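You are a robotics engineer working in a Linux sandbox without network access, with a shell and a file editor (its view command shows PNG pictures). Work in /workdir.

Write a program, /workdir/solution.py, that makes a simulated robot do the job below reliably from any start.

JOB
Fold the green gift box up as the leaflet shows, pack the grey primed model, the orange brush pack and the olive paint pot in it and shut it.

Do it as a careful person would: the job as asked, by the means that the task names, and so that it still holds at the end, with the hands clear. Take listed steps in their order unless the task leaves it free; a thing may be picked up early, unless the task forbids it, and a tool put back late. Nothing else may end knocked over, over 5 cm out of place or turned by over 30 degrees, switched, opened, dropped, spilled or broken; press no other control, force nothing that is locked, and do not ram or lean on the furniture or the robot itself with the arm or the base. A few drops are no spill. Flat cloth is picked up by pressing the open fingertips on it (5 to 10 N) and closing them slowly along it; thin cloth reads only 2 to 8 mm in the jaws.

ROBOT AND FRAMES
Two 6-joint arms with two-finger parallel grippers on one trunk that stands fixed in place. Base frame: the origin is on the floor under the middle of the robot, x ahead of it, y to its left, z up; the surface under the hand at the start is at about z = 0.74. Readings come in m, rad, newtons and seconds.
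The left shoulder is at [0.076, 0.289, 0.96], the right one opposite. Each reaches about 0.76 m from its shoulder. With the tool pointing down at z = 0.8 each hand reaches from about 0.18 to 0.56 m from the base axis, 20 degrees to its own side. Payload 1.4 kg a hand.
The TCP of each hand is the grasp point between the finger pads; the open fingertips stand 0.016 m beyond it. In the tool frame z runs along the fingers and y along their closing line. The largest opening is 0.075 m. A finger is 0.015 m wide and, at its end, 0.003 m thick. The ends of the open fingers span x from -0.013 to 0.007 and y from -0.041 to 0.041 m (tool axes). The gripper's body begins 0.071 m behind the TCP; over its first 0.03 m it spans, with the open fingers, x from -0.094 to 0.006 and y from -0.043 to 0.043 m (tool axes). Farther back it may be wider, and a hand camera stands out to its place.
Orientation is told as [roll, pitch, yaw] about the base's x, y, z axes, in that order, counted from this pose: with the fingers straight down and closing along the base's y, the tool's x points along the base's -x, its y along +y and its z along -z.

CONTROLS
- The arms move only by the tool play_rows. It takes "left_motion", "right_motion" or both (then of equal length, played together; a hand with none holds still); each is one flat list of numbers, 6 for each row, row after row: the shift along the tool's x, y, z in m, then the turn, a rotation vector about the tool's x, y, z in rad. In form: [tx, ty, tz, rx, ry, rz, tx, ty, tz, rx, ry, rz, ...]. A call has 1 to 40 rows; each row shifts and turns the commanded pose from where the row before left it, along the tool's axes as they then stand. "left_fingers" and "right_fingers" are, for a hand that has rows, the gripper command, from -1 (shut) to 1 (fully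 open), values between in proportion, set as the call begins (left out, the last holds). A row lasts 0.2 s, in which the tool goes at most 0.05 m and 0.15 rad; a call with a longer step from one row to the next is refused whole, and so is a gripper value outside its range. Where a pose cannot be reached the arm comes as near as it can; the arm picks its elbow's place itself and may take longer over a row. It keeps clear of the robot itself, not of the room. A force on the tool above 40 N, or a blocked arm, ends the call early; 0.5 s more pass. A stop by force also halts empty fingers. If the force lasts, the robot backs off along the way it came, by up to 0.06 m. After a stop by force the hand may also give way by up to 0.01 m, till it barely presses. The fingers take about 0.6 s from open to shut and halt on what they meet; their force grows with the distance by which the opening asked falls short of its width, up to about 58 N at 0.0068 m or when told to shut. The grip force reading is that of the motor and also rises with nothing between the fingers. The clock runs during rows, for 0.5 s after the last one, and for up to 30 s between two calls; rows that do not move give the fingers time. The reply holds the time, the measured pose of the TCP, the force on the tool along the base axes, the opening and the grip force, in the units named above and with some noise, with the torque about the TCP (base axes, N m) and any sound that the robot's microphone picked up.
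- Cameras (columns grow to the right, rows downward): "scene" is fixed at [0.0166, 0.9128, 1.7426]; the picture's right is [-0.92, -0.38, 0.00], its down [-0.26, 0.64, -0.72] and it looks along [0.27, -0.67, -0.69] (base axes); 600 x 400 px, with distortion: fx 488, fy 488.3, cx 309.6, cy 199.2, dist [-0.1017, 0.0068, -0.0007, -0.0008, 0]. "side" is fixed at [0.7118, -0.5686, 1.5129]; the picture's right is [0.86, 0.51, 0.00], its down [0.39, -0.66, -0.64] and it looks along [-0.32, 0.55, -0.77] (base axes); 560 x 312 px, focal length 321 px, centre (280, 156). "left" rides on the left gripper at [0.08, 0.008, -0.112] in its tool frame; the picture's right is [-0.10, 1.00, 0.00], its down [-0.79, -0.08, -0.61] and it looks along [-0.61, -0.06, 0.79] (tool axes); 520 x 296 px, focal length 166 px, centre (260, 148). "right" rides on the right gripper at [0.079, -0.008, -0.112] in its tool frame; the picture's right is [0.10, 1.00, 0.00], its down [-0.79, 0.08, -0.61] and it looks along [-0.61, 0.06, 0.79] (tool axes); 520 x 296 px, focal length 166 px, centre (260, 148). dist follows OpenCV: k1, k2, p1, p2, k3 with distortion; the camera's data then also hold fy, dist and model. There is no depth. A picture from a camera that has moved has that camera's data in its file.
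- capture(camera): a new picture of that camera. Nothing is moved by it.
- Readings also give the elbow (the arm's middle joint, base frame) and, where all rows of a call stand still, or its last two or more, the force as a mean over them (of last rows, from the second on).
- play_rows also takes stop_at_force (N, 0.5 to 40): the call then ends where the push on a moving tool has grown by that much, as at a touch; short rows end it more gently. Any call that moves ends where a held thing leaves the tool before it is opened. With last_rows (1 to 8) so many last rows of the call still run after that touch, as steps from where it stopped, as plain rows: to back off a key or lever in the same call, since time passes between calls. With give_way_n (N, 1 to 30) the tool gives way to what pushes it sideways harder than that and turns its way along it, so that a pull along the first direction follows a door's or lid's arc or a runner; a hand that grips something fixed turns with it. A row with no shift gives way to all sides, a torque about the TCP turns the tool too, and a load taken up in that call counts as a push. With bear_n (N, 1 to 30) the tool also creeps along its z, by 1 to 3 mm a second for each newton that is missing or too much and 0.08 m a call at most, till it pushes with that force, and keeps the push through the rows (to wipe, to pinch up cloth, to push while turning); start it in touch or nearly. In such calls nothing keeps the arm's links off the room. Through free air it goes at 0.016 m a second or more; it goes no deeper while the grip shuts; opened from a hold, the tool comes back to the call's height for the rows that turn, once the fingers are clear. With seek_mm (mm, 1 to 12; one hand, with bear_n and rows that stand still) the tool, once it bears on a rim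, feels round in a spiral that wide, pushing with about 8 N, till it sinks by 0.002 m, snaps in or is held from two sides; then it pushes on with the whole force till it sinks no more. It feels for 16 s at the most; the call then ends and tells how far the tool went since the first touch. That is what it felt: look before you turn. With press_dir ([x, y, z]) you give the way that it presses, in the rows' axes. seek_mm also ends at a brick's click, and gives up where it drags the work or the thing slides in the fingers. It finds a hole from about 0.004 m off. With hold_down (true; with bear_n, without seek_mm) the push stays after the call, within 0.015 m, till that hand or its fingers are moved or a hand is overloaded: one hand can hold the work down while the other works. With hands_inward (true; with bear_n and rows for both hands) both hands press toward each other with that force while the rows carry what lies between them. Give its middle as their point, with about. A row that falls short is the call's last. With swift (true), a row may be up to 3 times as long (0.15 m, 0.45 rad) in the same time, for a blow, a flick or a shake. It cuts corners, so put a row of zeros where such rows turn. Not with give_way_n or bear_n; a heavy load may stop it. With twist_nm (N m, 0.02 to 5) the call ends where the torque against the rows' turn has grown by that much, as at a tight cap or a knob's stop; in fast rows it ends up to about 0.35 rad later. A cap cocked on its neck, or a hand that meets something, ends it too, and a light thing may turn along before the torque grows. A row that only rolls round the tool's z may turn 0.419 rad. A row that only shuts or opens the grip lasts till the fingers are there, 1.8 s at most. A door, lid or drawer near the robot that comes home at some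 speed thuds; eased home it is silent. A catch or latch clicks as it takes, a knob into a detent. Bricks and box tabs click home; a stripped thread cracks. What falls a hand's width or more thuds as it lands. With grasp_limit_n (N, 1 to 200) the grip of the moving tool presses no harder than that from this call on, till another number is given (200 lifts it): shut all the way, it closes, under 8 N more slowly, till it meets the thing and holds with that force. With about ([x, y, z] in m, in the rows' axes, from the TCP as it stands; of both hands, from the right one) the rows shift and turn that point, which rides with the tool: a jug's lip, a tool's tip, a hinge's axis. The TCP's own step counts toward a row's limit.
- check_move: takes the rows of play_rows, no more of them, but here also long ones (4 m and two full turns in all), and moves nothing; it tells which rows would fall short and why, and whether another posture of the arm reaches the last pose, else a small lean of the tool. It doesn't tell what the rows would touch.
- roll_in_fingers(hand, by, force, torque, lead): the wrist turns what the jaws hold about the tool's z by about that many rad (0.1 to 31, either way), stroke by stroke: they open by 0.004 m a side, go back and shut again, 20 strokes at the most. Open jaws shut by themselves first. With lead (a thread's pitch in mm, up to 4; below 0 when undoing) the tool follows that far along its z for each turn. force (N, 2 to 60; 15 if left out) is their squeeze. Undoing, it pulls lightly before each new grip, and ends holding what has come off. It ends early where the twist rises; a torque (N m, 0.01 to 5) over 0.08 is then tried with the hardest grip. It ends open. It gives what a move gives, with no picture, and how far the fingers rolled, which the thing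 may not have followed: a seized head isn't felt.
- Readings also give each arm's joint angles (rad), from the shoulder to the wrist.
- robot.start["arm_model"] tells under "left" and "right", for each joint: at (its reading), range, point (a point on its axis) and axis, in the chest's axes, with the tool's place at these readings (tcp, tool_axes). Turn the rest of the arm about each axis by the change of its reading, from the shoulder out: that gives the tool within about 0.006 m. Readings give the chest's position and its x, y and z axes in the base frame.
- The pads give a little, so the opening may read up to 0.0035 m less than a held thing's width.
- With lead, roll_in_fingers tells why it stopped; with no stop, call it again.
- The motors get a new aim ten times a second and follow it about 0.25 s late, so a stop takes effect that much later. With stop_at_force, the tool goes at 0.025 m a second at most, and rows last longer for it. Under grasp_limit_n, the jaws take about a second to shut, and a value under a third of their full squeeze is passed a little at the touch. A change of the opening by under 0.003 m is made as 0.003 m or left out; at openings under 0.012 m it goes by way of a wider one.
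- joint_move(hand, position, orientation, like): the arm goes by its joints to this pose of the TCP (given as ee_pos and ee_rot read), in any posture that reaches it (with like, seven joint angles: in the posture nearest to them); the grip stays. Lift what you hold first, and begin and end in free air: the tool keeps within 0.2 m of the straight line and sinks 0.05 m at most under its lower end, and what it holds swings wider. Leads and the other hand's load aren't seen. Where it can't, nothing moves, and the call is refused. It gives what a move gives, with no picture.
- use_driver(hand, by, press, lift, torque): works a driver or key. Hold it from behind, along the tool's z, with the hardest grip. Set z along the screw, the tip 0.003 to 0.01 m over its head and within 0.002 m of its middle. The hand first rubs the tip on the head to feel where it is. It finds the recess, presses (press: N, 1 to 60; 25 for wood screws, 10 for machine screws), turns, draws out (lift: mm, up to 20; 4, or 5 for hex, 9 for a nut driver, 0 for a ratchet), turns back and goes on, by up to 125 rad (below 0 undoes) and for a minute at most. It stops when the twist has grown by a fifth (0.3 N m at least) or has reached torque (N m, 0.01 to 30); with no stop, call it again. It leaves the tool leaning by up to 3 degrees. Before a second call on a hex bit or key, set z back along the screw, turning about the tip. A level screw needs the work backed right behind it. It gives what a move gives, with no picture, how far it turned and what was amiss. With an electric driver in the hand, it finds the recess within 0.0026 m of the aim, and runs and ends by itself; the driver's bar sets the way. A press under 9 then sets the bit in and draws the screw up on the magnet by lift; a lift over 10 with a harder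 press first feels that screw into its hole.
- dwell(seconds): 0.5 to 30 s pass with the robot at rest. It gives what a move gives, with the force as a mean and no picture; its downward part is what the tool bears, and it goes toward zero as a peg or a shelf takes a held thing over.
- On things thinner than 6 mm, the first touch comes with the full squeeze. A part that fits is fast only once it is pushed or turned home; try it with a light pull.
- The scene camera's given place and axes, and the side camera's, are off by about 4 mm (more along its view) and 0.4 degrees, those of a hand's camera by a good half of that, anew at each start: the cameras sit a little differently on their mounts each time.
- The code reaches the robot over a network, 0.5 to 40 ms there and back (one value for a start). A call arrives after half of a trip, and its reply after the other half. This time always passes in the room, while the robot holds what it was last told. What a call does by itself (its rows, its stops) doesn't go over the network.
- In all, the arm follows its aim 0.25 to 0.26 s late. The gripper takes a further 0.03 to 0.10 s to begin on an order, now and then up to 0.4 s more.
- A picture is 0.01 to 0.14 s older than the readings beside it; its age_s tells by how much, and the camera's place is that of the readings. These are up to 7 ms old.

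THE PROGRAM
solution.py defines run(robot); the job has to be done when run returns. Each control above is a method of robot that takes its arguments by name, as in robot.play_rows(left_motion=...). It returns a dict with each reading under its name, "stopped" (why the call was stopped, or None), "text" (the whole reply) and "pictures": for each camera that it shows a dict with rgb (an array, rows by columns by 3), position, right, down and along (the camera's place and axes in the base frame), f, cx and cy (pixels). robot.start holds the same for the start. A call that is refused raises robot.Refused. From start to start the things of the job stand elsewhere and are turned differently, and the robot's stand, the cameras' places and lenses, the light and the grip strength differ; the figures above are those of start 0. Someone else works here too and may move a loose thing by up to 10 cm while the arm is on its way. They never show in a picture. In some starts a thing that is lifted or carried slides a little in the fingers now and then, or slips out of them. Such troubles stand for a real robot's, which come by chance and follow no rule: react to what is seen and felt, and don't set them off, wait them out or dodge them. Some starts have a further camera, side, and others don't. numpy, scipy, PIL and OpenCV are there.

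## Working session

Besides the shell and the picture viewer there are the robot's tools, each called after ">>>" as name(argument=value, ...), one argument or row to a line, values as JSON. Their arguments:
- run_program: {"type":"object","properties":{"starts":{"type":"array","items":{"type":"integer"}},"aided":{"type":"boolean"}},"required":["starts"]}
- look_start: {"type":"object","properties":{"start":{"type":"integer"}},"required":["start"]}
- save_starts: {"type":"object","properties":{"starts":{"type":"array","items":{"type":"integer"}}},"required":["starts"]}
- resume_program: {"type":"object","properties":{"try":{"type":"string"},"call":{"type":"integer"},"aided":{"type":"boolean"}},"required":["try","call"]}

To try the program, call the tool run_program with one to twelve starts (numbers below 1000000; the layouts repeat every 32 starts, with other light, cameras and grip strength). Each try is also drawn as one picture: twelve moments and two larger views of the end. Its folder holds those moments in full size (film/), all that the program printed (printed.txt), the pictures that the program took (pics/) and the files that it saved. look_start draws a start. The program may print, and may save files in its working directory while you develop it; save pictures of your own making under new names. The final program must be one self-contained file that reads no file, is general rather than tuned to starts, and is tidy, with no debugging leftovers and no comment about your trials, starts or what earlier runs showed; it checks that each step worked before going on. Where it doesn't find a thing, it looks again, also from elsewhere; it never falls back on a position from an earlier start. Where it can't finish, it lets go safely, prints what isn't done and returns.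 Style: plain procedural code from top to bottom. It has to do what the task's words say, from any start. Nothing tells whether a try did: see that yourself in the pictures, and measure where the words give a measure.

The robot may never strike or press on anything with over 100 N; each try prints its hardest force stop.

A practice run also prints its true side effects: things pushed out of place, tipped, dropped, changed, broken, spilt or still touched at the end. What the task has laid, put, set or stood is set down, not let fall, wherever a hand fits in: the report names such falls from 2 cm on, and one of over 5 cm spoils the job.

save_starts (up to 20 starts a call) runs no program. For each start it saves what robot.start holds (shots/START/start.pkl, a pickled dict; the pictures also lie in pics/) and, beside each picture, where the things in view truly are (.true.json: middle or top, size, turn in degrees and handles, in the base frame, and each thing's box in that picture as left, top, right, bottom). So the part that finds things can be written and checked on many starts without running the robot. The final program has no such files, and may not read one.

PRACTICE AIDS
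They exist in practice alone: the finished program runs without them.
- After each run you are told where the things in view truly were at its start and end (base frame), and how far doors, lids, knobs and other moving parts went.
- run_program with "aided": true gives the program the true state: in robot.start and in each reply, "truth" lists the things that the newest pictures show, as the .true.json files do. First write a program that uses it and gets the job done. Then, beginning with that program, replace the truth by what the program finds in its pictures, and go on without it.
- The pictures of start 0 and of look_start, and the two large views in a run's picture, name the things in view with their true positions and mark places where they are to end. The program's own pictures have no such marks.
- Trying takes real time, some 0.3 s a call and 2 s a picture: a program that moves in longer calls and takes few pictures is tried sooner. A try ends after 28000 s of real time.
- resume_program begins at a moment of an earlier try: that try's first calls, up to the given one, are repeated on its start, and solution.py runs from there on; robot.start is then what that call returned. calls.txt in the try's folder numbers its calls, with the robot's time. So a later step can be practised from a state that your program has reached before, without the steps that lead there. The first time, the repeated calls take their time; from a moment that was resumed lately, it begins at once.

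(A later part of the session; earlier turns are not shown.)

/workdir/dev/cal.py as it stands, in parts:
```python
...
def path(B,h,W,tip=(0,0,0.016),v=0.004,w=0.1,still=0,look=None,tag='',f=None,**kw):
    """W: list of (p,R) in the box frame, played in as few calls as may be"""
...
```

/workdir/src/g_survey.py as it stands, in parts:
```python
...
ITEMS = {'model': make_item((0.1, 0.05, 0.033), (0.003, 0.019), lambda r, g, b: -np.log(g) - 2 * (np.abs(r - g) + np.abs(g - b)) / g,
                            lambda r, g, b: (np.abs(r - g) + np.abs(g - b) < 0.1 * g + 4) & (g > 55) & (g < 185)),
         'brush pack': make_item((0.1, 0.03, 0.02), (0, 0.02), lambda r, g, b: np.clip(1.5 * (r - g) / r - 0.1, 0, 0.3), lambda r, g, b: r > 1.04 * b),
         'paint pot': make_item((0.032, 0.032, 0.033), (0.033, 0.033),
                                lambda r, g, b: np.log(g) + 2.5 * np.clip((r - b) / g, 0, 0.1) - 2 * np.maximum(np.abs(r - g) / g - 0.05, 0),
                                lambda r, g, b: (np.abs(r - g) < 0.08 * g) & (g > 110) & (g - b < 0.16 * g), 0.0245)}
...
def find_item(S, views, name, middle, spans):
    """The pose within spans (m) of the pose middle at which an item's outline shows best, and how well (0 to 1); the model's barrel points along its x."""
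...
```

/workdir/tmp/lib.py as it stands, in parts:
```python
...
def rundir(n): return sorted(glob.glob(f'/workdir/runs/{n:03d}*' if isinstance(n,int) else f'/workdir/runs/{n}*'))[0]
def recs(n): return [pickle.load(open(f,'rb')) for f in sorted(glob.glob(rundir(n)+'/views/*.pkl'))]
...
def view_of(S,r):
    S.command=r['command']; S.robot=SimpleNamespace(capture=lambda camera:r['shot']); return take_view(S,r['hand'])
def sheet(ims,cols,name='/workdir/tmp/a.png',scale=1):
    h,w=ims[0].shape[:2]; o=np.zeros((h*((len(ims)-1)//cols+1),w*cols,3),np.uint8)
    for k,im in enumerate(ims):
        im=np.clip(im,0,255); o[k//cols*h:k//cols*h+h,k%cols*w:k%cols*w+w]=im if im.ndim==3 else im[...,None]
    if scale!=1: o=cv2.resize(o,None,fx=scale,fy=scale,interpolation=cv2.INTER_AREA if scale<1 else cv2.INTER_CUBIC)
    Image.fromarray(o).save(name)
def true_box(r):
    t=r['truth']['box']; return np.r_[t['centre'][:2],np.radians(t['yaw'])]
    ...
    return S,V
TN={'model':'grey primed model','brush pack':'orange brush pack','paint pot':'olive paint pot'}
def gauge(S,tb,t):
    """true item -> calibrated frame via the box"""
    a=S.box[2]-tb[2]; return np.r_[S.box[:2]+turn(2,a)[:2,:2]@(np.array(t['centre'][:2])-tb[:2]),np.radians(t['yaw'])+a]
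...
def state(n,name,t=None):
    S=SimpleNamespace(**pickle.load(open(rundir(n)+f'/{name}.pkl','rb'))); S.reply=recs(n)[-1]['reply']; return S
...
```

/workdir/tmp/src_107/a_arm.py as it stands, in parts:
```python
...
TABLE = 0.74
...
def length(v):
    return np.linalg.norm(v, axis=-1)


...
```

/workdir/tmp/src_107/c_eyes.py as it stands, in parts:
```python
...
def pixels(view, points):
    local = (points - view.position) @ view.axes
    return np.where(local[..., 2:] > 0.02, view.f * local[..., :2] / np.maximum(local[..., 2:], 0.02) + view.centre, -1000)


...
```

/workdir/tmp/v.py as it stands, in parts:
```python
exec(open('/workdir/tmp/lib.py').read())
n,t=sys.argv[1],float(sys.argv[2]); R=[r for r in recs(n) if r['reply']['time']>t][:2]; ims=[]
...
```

View /workdir/tmp/a.png

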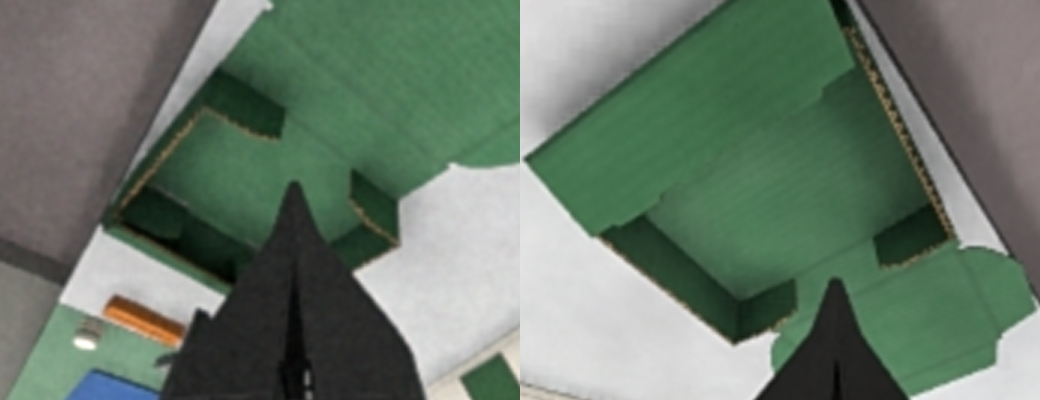

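```bash
cd /workdir; cat src/g_survey.py; cat > tmp/t6.py <<'E'
exec(open('/workdir/tmp/lib.py').read())
n=sys.argv[1]; S=state(n,'end'); R=recs(n); t=R[-1]['truth'][TN['paint pot']]; print(t['centre'], S.items)
g=gauge(S,true_box(R[9]),t); ims=[]
for r in R:
    S.reply=r['reply']; v=view_of(S,r); uv=pixels(v,np.r_[g[:2],TABLE+0.016])
    if 0<uv[0]<520 and 0<uv[1]<296:
        p,q=find_item(S,[v],'paint pot',g,(0.03,0.03)); im=cv2.warpAffine(np.clip(v.rgb,0,255).astype(np.uint8),np.array([[3,0,60-3*uv[0]],[0,3,60-3*uv[1]]]),(120,120),flags=cv2.INTER_CUBIC)
        cv2.putText(im,f"{R.index(r) if 0 else int(r['reply']['time'])} {q:.2f}",(2,12),0,0.4,(255,0,0)); ims.append(im)
sheet(ims,8)
E
export OMP_NUM_THREADS=1 OPENBLAS_NUM_THREADS=1; python3 tmp/t6.py 110_start4
```

```text
# ---------------------------------------------------------------- the table and what stands on it

CELL, CORNER = 0.004, np.array([0.1, -0.8])
CELLS = np.stack(np.meshgrid(np.arange(0.1, 0.9, CELL), np.arange(-0.8, 0.8, CELL), TABLE, indexing='ij'), -1)[:, :, 0]
LEANING, LOW_THINGS = 0.3, 0.06


def look_up(chart, points):
    return chart[tuple(np.clip((points[..., k] - CORNER[k]) / CELL + 0.5, 0, chart.shape[k] - 1).astype(int) for k in (0, 1))]


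def wall_gap(S, b):
    """Least distance from spheres to the leaflet's stand, which leans back, and to low things that must stay in their place."""
    height = b[..., 2] - TABLE
    return (np.minimum(look_up(S.tall, b) + LEANING * height, np.maximum(look_up(S.low, b), height - LOW_THINGS)) - b[..., 3]).min(-1)


def distance_to(mask):
    return (ndimage.distance_transform_edt(~mask) - ndimage.distance_transform_edt(mask)) * CELL if mask.any() else np.ones(mask.shape)


def map_table(S, views):
    """Finds the table's near edge and what stands at its back; gives the cells at which something other than bare table or card is seen."""
    bare, seen = np.zeros((2,) + CELLS.shape[:2])
    for view in views:
        uv = pixels(view, CELLS)
        (red, green, blue), clear = np.moveaxis(sample(view.rgb, uv), -1, 0) + 1, sample(view.clear, uv) > 0.9
        white = (green > 125) & (np.abs(red - blue) < 0.045 * green) & (np.abs(2 * green - red - blue) < 0.08 * green)
        plain = ndimage.binary_closing(clear & (white | (sample(view.green, uv) > 0.1) & (green > 70)), iterations=2)
        parts = ndimage.label(ndimage.binary_opening(plain, iterations=2))[0]
        bare += np.isin(parts, parts[(CELLS[..., 0] < 0.52) & (parts > 0)])
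        seen += clear
    near = (np.abs(CELLS[0, :, 1]) < 0.5) & bare.any(0)
    S.edge = np.percentile(CELLS[(bare > 0).argmax(0), 0, 0][near], 50)
    taken = ndimage.binary_opening((bare < 0.3 * seen) | (seen == 0) & (CELLS[..., 0] > 0.55), iterations=2) & (CELLS[..., 0] > S.edge + 0.03)
    parts = ndimage.label(taken)[0]
    tall = taken & np.isin(parts, parts[-1])
    S.tall = distance_to(tall)
    return taken & ~tall


def make_item(size, rims, colour, top, band=None):
    """size: of its body (m); rims: the heights at which its outline shows on the near and on the far side; band: that of a dark line round it.

    colour is higher on the item than beside it; top tells whether a pixel can be of the item's top."""
    half = np.array(size) / 2
    if size[0] == size[1]:
        outward = turn(2, np.arange(20) * np.pi / 10)[..., 0]
        rim = outward * half[0]
    else:
        sides = [(x, s, 0, s) for x in np.linspace(-0.85, 0.85, 8) for s in (1, -1)] + [(s, y, s, 0) for y in (-0.6, -0.2, 0.2, 0.6) for s in (1, -1)]
        rim, outward = np.c_[np.array(sides)[:, :2] * half[:2], np.zeros(24)], np.c_[np.array(sides)[:, 2:], np.zeros(24)]
    return SimpleNamespace(size=size, rim=rim, outward=outward, rims=rims, colour=colour, top=top, band=band)


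ITEMS = {'model': make_item((0.1, 0.05, 0.033), (0.003, 0.019), lambda r, g, b: -np.log(g) - 2 * (np.abs(r - g) + np.abs(g - b)) / g,
                            lambda r, g, b: (np.abs(r - g) + np.abs(g - b) < 0.1 * g + 4) & (g > 55) & (g < 185)),
         'brush pack': make_item((0.1, 0.03, 0.02), (0, 0.02), lambda r, g, b: np.clip(1.5 * (r - g) / r - 0.1, 0, 0.3), lambda r, g, b: r > 1.04 * b),
         'paint pot': make_item((0.032, 0.032, 0.033), (0.033, 0.033),
                                lambda r, g, b: np.log(g) + 2.5 * np.clip((r - b) / g, 0, 0.1) - 2 * np.maximum(np.abs(r - g) / g - 0.05, 0),
                                lambda r, g, b: (np.abs(r - g) < 0.08 * g) & (g > 110) & (g - b < 0.16 * g), 0.0245)}
BARREL = 0.034


def outline_contrast(views, images, item, poses, reach, surplus=0.0):
    """For each pose, how much the item's colour falls off across the outline that the item would have there; surplus weighs what is more than enough."""
    points, outward, total, weight = np.float32(carried(item.rim, poses)), np.float32(item.outward @ inverse(lying(poses)[0])), 0, len(item.rim) / 3
    for view, image in zip(views, images):
        facing = ((view.position - points) * outward).sum(-1) / length(view.position - points)
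        p = points + UP * np.where(facing > 0, *item.rims)[..., None]
        (inner, a), (outer, b) = [np.moveaxis(sample(image, pixels(view, p + d * outward)), -1, 0) for d in (-reach, reach)]
        fall = np.clip(inner - outer, -0.1, 0.2) + surplus * np.clip(inner - outer - 0.2, 0, 1)
        total, weight = total + (fall * (a * b > 0.99)).sum(-1), weight + (a * b > 0.99).sum(-1)
        if item.band and reach < 0.0052:
            (above, a), (line, _), (below, b) = [np.moveaxis(sample(image, pixels(view, points + (item.band + d) * UP)), -1, 0) for d in (0.007, 0, -0.006)]
            shown = 2 * (a * b > 0.99) * (facing > 0.3)
            total, weight = total + (np.clip(np.minimum(above, below) - line, -0.1, 0.2) * shown).sum(-1), weight + shown.sum(-1)
    return total / weight / 0.2


def odd_share(views, item, pose):
    """How much of what is seen of an item's top at this pose has the wrong colour."""
    points = carried(np.r_[0.3 * item.rim, 0.7 * item.rim] + item.rims[1] * UP, pose)
    odd = np.concatenate([~item.top(*sample(view.rgb, uv).T)[sample(view.clear, uv) > 0.99] for view in views for uv in [pixels(view, points)]])
    return odd.sum() / max(len(odd), 1)


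def find_item(S, views, name, middle, spans):
    """The pose within spans (m) of the pose middle at which an item's outline shows best, and how well (0 to 1); the model's barrel points along its x."""
    item, found, pose = ITEMS[name], [], np.array(middle, float)
    images = [np.dstack([item.colour(*cv2.split(view.rgb + 10)), view.clear]) for view in views]
    turning, spacing = item.size[0] > item.size[1], 0.01 if len(views) > 2 else 0.006
    poses = np.stack(grid(*[m + np.arange(-span, span + 1e-6, spacing) for m, span in zip(middle, spans)], np.arange(0, np.pi * turning + 0.01, 27 * spacing)), 1)
    free = gap(spheres(lying(poses)[1] + 0.01 * UP, 0.006)[:, None], np.concatenate([NOTHING, *item_spheres(S, name), *packed_spheres(S)])) > 0
    poses = poses[free & (look_up(S.tall, poses) > 0.01) & (poses[:, 0] > S.edge)]
    if not len(poses):
        return pose, 0
    coarse = outline_contrast(views, images, item, poses, 0.9 * spacing)
    for _ in range(6):
        for size, reach in ((0.003, 0.005), (0.0015, 0.003), (0.0005, 0.0025)):
            steps = size * np.arange(-3, 4)
            near = pose + np.stack(grid(steps, steps, 20 * steps if turning else [0]), 1)
            fine = outline_contrast(views, images, item, near, reach, 0.2)
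            pose = np.average(near[fine > fine.max() - 0.02], 0) if size < 0.001 else near[fine.argmax()]
        found.append((outline_contrast(views, images, item, pose[None], reach)[0] - 0.5 * odd_share(views, item, pose), *pose))
        pose = poses[coarse.argmax()]
        coarse[length(poses[:, :2] - pose[:2]) < 0.02] = -1
    quality, *pose = max(found)
    if name == 'model':
        sign, y, x = np.meshgrid((1, -1), np.arange(-12, 12.1), np.arange(60, 80, 2.0), indexing='ij')
        points = carried(np.stack([sign * x, y, 0 * x + 26], -1).reshape(-1, 3) / 1000, pose)
        colour, clear = np.moveaxis([sample(image, pixels(view, points)).reshape(2, 25, -1, 2) for view, image in zip(views, images)], -1, 0)
        ridge = np.clip(np.minimum(colour[:, :, 4:-4] - colour[:, :, :-8], colour[:, :, 4:-4] - colour[:, :, 8:]), -0.02, 0.1) * (clear[:, :, 4:-4] > 0.99)
        ends = ridge.mean(-1).max(-1).sum(0)
        pose[2] = wrap(pose[2] + np.pi * (ends[1] > ends[0] + 0.03 * np.cos(pose[2] - middle[2]) * (len(views) == 1)))
    return np.array(pose), quality


def shape_of(name, pose):
    long, wide, high = ITEMS[name].size
    if name == 'model':
        hull = [(x, y, 8, 14) for x in (-37, -12, 12, 37) for y in (-12, 12)]
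        body = np.array(hull + [(-10, 0, 21, 13), (50, 0, 26, 5), (66, 0, 26, 5), (81, 0, 26, 5)]) / 1000
    else:
        body = spheres([(x, 0, high - wide / 2) for x in np.linspace(wide - long, long - wide, 5) / 2], 0.56 * wide)
    return np.c_[carried(body[:, :3], pose), body[:, 3]]


def item_spheres(S, without=None):
    return [shape_of(name, pose) for name, pose in S.items.items() if name != without]


def packed_spheres(S):
    return [shape_of(name, from_box(S, local)) for name, local in S.packed.items()]


def from_box(S, local):
    return np.r_[carried([np.r_[local[:2], 0]], S.box)[0, :2], S.box[2] + local[2]]
[0.358, -0.064, 0.756] {'model': array([0.419, 0.012, 1.571]), 'brush pack': array([0.537, 0.133, 0.421])}
```

View /workdir/tmp/a.png

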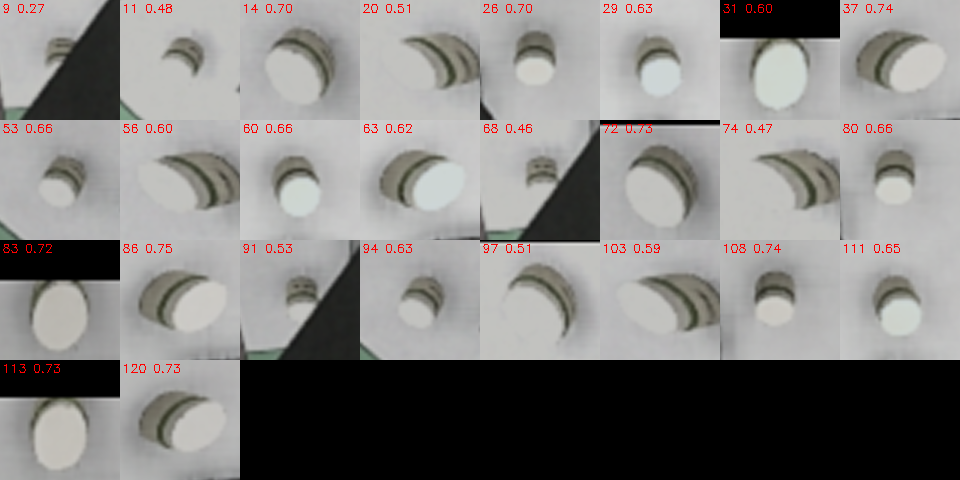

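```bash
cd /workdir; cat > tmp/t7.py <<'E'
exec(open('/workdir/tmp/lib.py').read())
for n in sys.argv[1:]:
    S=state(n,'stage1' if os.path.exists(rundir(n)+'/stage1.pkl') else 'end'); R=recs(n)[:10]; T={}
    for r in R: T.update(r['truth'])
    V=[]
    for r in R: S.reply=r['reply']; V.append(view_of(S,r))
    V=V[1::2]+V[-2:-1]; out=[]; S.items={}
    for name in ITEMS:
        g=gauge(S,true_box(R[9]),T[TN[name]]); t=time.time()
        p,q=find_item(S,V,name,(0.5,0,0),(0.3,0.46)); t=time.time()-t; p2,q2=find_item(S,V,name,g,(0.02,0.02))
        out.append(f"{name[:5]} q{q:.2f} d{length(p[:2]-g[:2])*1e3:.0f} | q{q2:.2f} d{length(p2[:2]-g[:2])*1e3:.0f} t{t:.1f}")
        if q>0.5: S.items[name]=p
    print(n,*out,sep='  ;  ')
E
export OMP_NUM_THREADS=1 OPENBLAS_NUM_THREADS=1; python3 tmp/t7.py 110_start{0,1,2,3,4,5,6,7,8,9}
```

```text
110_start0  ;  model q0.68 d15 | q0.68 d15 t2.6  ;  brush q0.68 d2 | q0.68 d2 t2.9  ;  paint q0.68 d2 | q0.68 d2 t0.2
110_start1  ;  model q0.75 d15 | q0.75 d16 t2.9  ;  brush q0.88 d2 | q0.88 d2 t2.5  ;  paint q0.64 d3 | q0.64 d3 t0.3
110_start2  ;  model q0.72 d11 | q0.72 d11 t3.1  ;  brush q0.80 d2 | q0.80 d2 t2.8  ;  paint q0.64 d5 | q0.67 d5 t0.3
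110_start3  ;  model q0.71 d17 | q0.72 d16 t2.3  ;  brush q0.84 d1 | q0.84 d1 t2.4  ;  paint q0.63 d2 | q0.65 d2 t0.2
110_start4  ;  model q0.72 d15 | q0.72 d15 t2.9  ;  brush q0.86 d2 | q0.86 d2 t2.8  ;  paint q0.46 d1 | q0.46 d1 t0.2
110_start5  ;  model q0.70 d16 | q0.70 d16 t2.7  ;  brush q0.72 d2 | q0.73 d2 t2.7  ;  paint q0.70 d1 | q0.70 d1 t0.3
110_start6  ;  model q0.75 d17 | q0.75 d17 t2.8  ;  brush q0.75 d1 | q0.75 d1 t2.9  ;  paint q0.71 d1 | q0.72 d1 t0.3
110_start7  ;  model q0.62 d19 | q0.61 d16 t2.9  ;  brush q0.76 d1 | q0.76 d1 t3.2  ;  paint q0.51 d3 | q0.51 d3 t0.3
110_start8  ;  model q0.82 d13 | q0.82 d13 t2.5  ;  brush q0.84 d2 | q0.84 d2 t2.3  ;  paint q0.70 d2 | q0.71 d2 t0.3
110_start9  ;  model q0.72 d17 | q0.72 d17 t2.7  ;  brush q0.87 d3 | q0.87 d3 t2.6  ;  paint q0.64 d2 | q0.65 d2 t0.3
```

```bash
cd /workdir; cat > tmp/t7.py <<'E'
exec(open('/workdir/tmp/lib.py').read())
for n in sys.argv[1:]:
    S=state(n,'stage1' if os.path.exists(rundir(n)+'/stage1.pkl') else 'end'); R=recs(n)[:10]; T={}
    for r in R: T.update(r['truth'])
    V=[]
    for r in R: S.reply=r['reply']; V.append(view_of(S,r))
    out=[]; name='paint pot'; g=gauge(S,true_box(R[9]),T[TN[name]])
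    for W in (V[1::2]+V[-2:-1], V[1:5:3]+V[6::3]):
        packed_spheres=lambda S:[]
        p,q=find_item(S,W,name,(0.5,0,0),(0.3,0.46))
        packed_spheres=lambda S:[np.array([[*g[:2],TABLE+0.01,0.05]])]
        p2,q2=find_item(S,W,name,(0.5,0,0),(0.3,0.46))
        out.append(f"q{q:.2f} d{length(p[:2]-g[:2])*1e3:.0f} | FP q{q2:.2f} {p2[:2]}")
    print(n,*out,sep='  ;  ')
E
export OMP_NUM_THREADS=1 OPENBLAS_NUM_THREADS=1; python3 tmp/t7.py 110_start{0,1,2,3,4,5,6,7,8,9}; cat src/i_items.py
```

```text
110_start0  ;  q0.68 d2 | FP q0.16 [0.311 0.285]  ;  q0.49 d6 | FP q0.41 [0.279 0.196]
110_start1  ;  q0.64 d3 | FP q0.14 [ 0.74  -0.047]  ;  q0.55 d3 | FP q0.21 [ 0.737 -0.021]
110_start2  ;  q0.64 d5 | FP q0.28 [0.613 0.354]  ;  q0.49 d7 | FP q0.21 [0.612 0.354]
110_start3  ;  q0.63 d2 | FP q0.16 [0.699 0.191]  ;  q0.40 d3 | FP q0.18 [ 0.709 -0.021]
110_start4  ;  q0.46 d1 | FP q0.19 [0.695 0.44 ]  ;  q0.26 d3 | FP q0.12 [0.629 0.186]
110_start5  ;  q0.70 d1 | FP q0.14 [0.346 0.352]  ;  q0.41 d5 | FP q0.20 [0.663 0.182]
110_start6  ;  q0.71 d1 | FP q0.19 [0.639 0.264]  ;  q0.75 d2 | FP q0.19 [0.637 0.264]
110_start7  ;  q0.51 d3 | FP q0.21 [0.247 0.277]  ;  q0.51 d4 | FP q0.22 [0.625 0.226]
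110_start8  ;  q0.70 d2 | FP q0.14 [0.71  0.213]  ;  q0.64 d4 | FP q0.29 [0.341 0.331]
110_start9  ;  q0.64 d2 | FP q0.24 [0.251 0.373]  ;  q0.70 d1 | FP q0.25 [0.239 0.413]
# ---------------------------------------------------------------- handling the items

GENTLE = 10
ASIDE = -0.215


def item_ways(S, name):
    """Ways to take an item across its width, with the jaws opened generously or just enough. Steps: near, at, lifted, over the box's rim."""
    (long, wide, _), pose, sets = ITEMS[name].size, S.items[name], []
    lines, tilts = (range(0, 180, 15), [0]) if long == wide else ([0], (0, -9, 9, -16, 16))
    line, flip, lean, tilt = grid(np.radians(lines), (1, -1), np.radians(range(-54, 55, 9)), tilts)
    axes, height = turn(2, pose[2] + np.pi / 2 + line), 0.006 + 0.007 * np.abs(np.sin(lean)) + wide / 2 * np.abs(sin(tilt))
    origin = lying(pose)[1] + axes[..., 1] * 0.008 * np.tan(lean)[:, None] + UP * height[:, None]
    for spare in (0.022, 0.012):
        ways = make_ways(S, SIDE, [(origin, axes)] * 4, [step(0, 25, back=40), step(0, 0), step(0, 25), step(0, 64)], flip, lean,
                         0.5 * np.abs(lean) + np.abs(tilt) / 40 + 0.3 * (spare < 0.02), wide + spare, tilt)
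        ways.box = pose
        sets.append(keep_off_card(S, ways, [0, 1], opening=ways.opening))
    return sets


def transfer(S, name, goals):
    """The score, the way and the goal that best take an item from where it lies to one of the goals, each given with its cost."""
    things = item_spheres(S, name) + [b - [0, 0, 0, 0.002] for b in packed_spheres(S)]
    things, best, top = [b - [0, 0, 0, 0.004] for b in things], (0, None, None), -9
    for ways in item_ways(S, name):
        grips = options(S, [ways], ways.box, things)[:60]
        chosen = [way.index for way in grips]
        for goal, cost in goals if grips else ():
            there = SimpleNamespace(hands={way.hand for way in grips}, box=goal, poses=moved([a[chosen] for a in ways.poses], ways.box, goal), states=ways.states,
                                    opening=ITEMS[name].size[1] + 0.008, room=np.ones(len(grips)), cost=np.zeros(len(grips)))
            for end in options(S, [keep_off_card(S, there, [1], opening=there.opening, margin=-0.002)], goal, things):
                way, score = grips[end.index], min(end.score, grips[end.index].score)
                if end.hand == way.hand and score - way.cost - cost > top:
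                    best, top = (score, way, goal), score - way.cost - cost
    return best


def places_aside(S, name):
    """Free places on the table to the right of where the box is folded, each with its cost."""
    poses = np.stack(grid(np.arange(S.edge + 0.04, 0.6, 0.02), np.arange(-0.46, 0, 0.02), np.radians(range(-180, 180, 30))), 1)
    own = shape_of(name, (0, 0, 0))
    b = np.dstack([carried(own[:, :3] - TABLE * UP, poses), np.tile(own[:, 3], (len(poses), 1))])
    card = spheres(card_points(S.box, S.folds), 0)
    room = np.min([gap(b, np.concatenate([card, *item_spheres(S, name)])), wall_gap(S, b), (b[..., 0] - b[..., 3]).min(1) - S.edge + 0.01], 0)
    cost = 8 * np.maximum(0.04 - room, 0) + 5 * np.maximum((b[..., 1] + b[..., 3]).max(1) - ASIDE + 0.01, 0) + 0.3 * length(poses[:, :2] - S.items[name][:2])
    cost += 0.05 * np.abs(wrap(poses[:, 2] - S.items[name][2])) + 2 * np.maximum(length(poses[:, :2] - shoulder('right')[:2]) - 0.44, 0)
    order = np.argsort(np.where(room > 0.012, cost, 9))
    return [(poses[k], cost[k]) for k in np.r_[order[:8], order[8:400:25]] if room[k] > 0.012]


def places_in_box(S, name):
    """The model goes along the back wall, the brush pack along the front wall, and the pot beside the pack."""
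    if name == 'model':
        spots = [(-s * BARREL / 2, y, 90 - 90 * s, 0.033 - y) for y in (0.031, 0.026) for s in (1, -1)]
    elif name == 'brush pack':
        spots = [(-0.021 * s, -0.028, yaw, 0) for s in (1, -1) for yaw in (0, 180)]
    else:
        spots = [(-0.055 * np.sign(S.packed['brush pack'][0]), -0.026, yaw, 0) for yaw in range(0, 360, 20)]
    return [(from_box(S, (x, y, np.radians(yaw))), 30 * cost) for x, y, yaw, cost in spots]


def sight_item(S, hand, name, span):
    """Finds an item from close by, near where it was thought to be; gives how far off it was (m, with its turn)."""
    old, (pose, quality) = S.items[name], find_item(S, [take_view(S, hand)], name, S.items[name], (span, span))
    if quality < (0.42 if length(pose[:2] - old[:2]) < 0.015 else 0.5):
        del S.items[name]
        raise Miss(f'the {name} is not where it was')
    if name != 'model':
        pose[2] = old[2] + (name == 'brush pack') * wrap(2 * (pose[2] - old[2])) / 2
    S.items[name] = pose
    return length(pose[:2] - old[:2]) + 0.05 * abs(wrap(pose[2] - old[2]))


def rake(S, name):
    """Draws an item that is too far off to be taken toward the robot, with the fingertips set down behind it."""
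    pose, sets = S.items[name], []
    for hand in SIDE:
        heading, lean = grid(np.arctan2(*(pose[:2] - shoulder(hand)[:2])[::-1]) + np.radians([0, -15, 15]), np.radians([30, 36, 42, 48]))
        axes, body = turn(2, heading - np.pi / 2), shape_of(name, pose)[:8]
        beyond = (axes[..., 1] @ (body[:, :3] - lying(pose)[1]).T).max(1) + body[0, 3] + 0.012
        places = [(lying(pose)[1] + axes[..., 1] * (beyond - d)[:, None], axes) for d in (-0.008, -0.008, 0.02, 0.085, 0.07)]
        steps = [step(0, 65), step(0, 11), step(0, 9), step(0, 9, along=-1.5), step(0, 65)]
        sets.append(make_ways(S, [hand], places, steps, -np.ones(len(lean)), lean, lean / 2, 0.025))
    for way in options(S, sets, S.box, item_spheres(S, name))[:1]:
        make_room(S, way)
        arrive(S, way)
        if sight_item(S, way.hand, name, 0.11) < 0.012:
            follow(S, way, [1], 0.012, fix=1)
            follow(S, way, [2, 3, 4], 0.01)
            S.items[name] = pose - 0.06 * np.r_[(way.poses[0][0] - way.poses[0][4])[:2], 0] / 0.078
            sight_item(S, way.hand, name, 0.05)
        return
    raise GiveUp(f'the {name} is out of reach')


def set_down(S, name, way, load, boxed):
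    """Carries a held item to the place way.at, lowers it till it stands, and lets go."""
    hand = way.hand
    route(S, hand, joints_of(S, way, [2 + boxed])[1][0], load=load)
    follow(S, way, [2 + boxed], fix=2)
    if width(S, hand) < 0.012:
        raise Miss(f'the {name} slipped out')
    if boxed:
        glance(S, hand)
    rest = joints_of(S, way, [2 + boxed, 2, 1])[1]
    play(S, {hand: S.command[hand] + rest[1:] - rest[0]}, (0.012, 0.006), still=1)
    play(S, {hand: [S.command[hand]]}, still=3, jaws=width(S, hand) + 0.01)
    S.items[name] = way.at
    play(S, {hand: S.command[hand] + rest[1::-1] - rest[2]}, 0.012)
    follow(S, way, [3], 0.015)


def carry_item(S, name, way, goal, boxed):
    """Takes an item and sets it down at goal, or back in its place if the way there is barred."""
    hand, way.at = way.hand, S.items[name]
    make_room(S, way)
    arrive(S, way)
    if sight_item(S, hand, name, 0.11) > 0.02:
        return
    way.at = S.items[name]
    follow(S, way, [0], 0.012, fix=1)
    if sight_item(S, hand, name, 0.02) > 0.01:
        return
    way.at = origin = S.items.pop(name)
    follow(S, way, [1], 0.012, fix=1)
    play(S, {hand: [S.command[hand]]}, still=6, jaws=0, grasp_limit_n=GENTLE)
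    if not 0.014 < width(S, hand) < ITEMS[name].size[1] + 0.008:
        raise Miss(f'the {name} is not between the fingers')
    (p, R), body = forward(hand, joints_of(S, way, [1])[0][0] + S.offset[hand]), shape_of(name, origin)
    load = np.c_[(body[:, :3] - p) @ R, body[:, 3]]
    follow(S, way, [2], 0.012)
    way.at = goal
    try:
        set_down(S, name, way, load, boxed)
    except Miss:
        if name in S.items or width(S, hand) < 0.012:
            raise
        settle(S, hand)
        way.at = origin
        set_down(S, name, way, load, False)
    sight_item(S, hand, name, 0.02)


def in_the_way(S, name):
    if name not in S.items:
        seek_item(S, name)
    b = shape_of(name, S.items[name])
    return (b[:, 1] + b[:, 3]).max() > ASIDE + 0.02


def set_aside(S, names):
    """Sets the first of these items that can be taken down out of the way."""
    plans = [(*transfer(S, name, places_aside(S, name)), name) for name in names]
    score, way, goal, name = max(plans, key=lambda plan: min(plan[0], 0.4))
    if score > 0.2:
        carry_item(S, name, way, goal, False)
    else:
        rake(S, max(names, key=lambda name: S.items[name][0]))


def is_packed(S, name):
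    if name not in S.items and name not in S.packed:
        seek_item(S, name)
    if name in S.items:
        local = np.r_[(S.items[name] - S.box)[:2] @ turn(2, S.box[2])[:2, :2], S.items[name][2] - S.box[2]]
        body = shape_of(name, local)
        if (np.abs(body[:, :2]) + 0.85 * body[:, 3:] < [0.083, 0.064]).all():
            S.packed[name] = local
            del S.items[name]
    return name in S.packed


def pack(S, name):
    score, way, goal = transfer(S, name, places_in_box(S, name))
    if score > 0.1:
        carry_item(S, name, way, goal, True)
    else:
        set_aside(S, [name])
```

```bash
cd /workdir; for s in 0 1 3 5 9; do for t in $(grep press_side runs/110_start$s/log.txt | tr -d s | cut -d' ' -f1); do awk -v t=$t '$2>=t' runs/110_start$s/readings.txt | grep -m1 -B3 dwell | sed -E 's/play_rows|dwell//; s/\.//g; s/ w[0-9]+//g; s/  +/ /g' | cut -d' ' -f3- | tr '\n' '|' | cut -c1-260; echo; done; grep -A2 press_side runs/110_start$s/log.txt | grep prepare | tr '\n' ' '; grep -A4 'press_side near' runs/110_start$s/log.txt | grep -m1 -o 'NS=.*FS=[0-9]*'; done
```

```text
l [480 134 775] F[ 7 1 14] r [442 -18 758] F[-2 -1 13] |l [479 134 774] F[ 4 3 13] r [442 -18 758] F[-2 -1 14] |l [479 133 774] F[ 5 4 13] r [442 -18 758] F[-1 -1 14] |l [477 133 773] F[ 4 4 12] r [442 -18 758] F[-1 -1 13] |

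l [378 243 756] F[ 2 1 15] r [375 66 784] F[-6 -5 16] |l [378 243 756] F[ 2 0 16] r [376 66 783] F[-6 -3 15] |l [378 243 756] F[ 2 1 17] r [377 66 782] F[-5 -4 16] |l [378 243 756] F[ 2 1 16] r [381 69 772] F[-3 -1 13] |

316s   prepare l21:0.80 r160:0.80 374s   prepare r2:0.80 l460:0.80 NS=98 FS=88
l [463 131 773] F[ 2 4 13] r [428 -21 757] F[-1 -1 14] |l [462 130 772] F[ 4 6 14] r [428 -21 757] F[-0 -1 14] |l [462 129 772] F[ 4 5 15] r [428 -21 757] F[-2 -0 15] |l [460 128 769] F[ 4 5 15] r [428 -21 757] F[-1 -0 14] |

l [348 240 758] F[ 1 1 14] r [355 56 779] F[-6 -6 16] |l [348 240 758] F[ 0 2 16] r [356 57 778] F[-3 0 16] |l [348 240 758] F[ 1 2 16] r [356 57 777] F[-4 -0 16] |l [348 239 758] F[ 2 2 15] r [361 60 767] F[-4 -0 13] |

351s   prepare l1:0.80 r160:0.80 409s   prepare r2:0.80 l460:0.80 NS=98 FS=90
l [520 151 770] F[ 7 4 13] r [507 -45 757] F[-1 -1 13] |l [519 151 769] F[ 4 5 12] r [507 -45 757] F[-2 -1 14] |l [519 150 769] F[ 5 6 13] r [507 -45 757] F[-0 -1 14] |l [518 150 769] F[ 4 6 13] r [507 -45 757] F[-1 -0 13] |

l [366 236 756] F[ 2 0 16] r [411 71 784] F[-7 -5 14] |l [366 236 756] F[ 1 1 17] r [412 72 782] F[-2 -1 14] |l [366 236 756] F[ 2 0 17] r [411 73 780] F[-6 -6 16] |l [366 236 756] F[ 2 1 17] r [416 76 770] F[-2 -1 13] |

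327s   prepare l0:0.80 r251:0.80 380s   prepare r7:0.80 l130:0.80 NS=98 FS=85
l [481 100 774] F[ 5 2 14] r [454 -80 759] F[-2 -2 12] |l [480 100 774] F[ 6 2 14] r [454 -80 759] F[-3 -1 13] |l [480 99 773] F[ 4 4 14] r [454 -80 759] F[-3 -1 13] |l [478 99 772] F[ 4 3 14] r [454 -80 759] F[-3 -0 12] |

l [333 207 756] F[ 2 1 16] r [360 40 785] F[-7 -4 14] |l [333 207 756] F[ 2 0 16] r [360 41 784] F[-3 -2 15] |l [333 207 756] F[ 1 1 17] r [361 41 783] F[-4 -3 14] |l [333 207 757] F[ 3 0 16] r [366 44 773] F[-2 0 10] |

310s   prepare l1:0.80 r250:0.80 364s   prepare r7:0.80 l130:0.80 NS=97 FS=88
l [486 112 772] F[ 2 5 12] r [474 -76 756] F[-3 -1 13] |l [486 112 772] F[ 2 4 12] r [474 -76 756] F[-2 -1 14] |l [485 111 773] F[ 6 4 11] r [474 -76 756] F[-3 -1 12] |l [484 110 772] F[ 6 4 11] r [474 -76 756] F[-3 -1 13] |

l [370 227 756] F[ 2 1 15] r [376 37 784] F[-3 -2 14] |l [370 227 756] F[ 2 1 14] r [377 38 783] F[-5 -4 16] |l [370 227 756] F[ 2 2 14] r [378 38 782] F[-8 -5 18] |l [370 227 756] F[ 2 0 14] r [382 41 772] F[-4 -1 14] |

309s   prepare l0:0.80 r240:0.80 368s   prepare r2:0.80 l460:0.80 NS=97 FS=86
```

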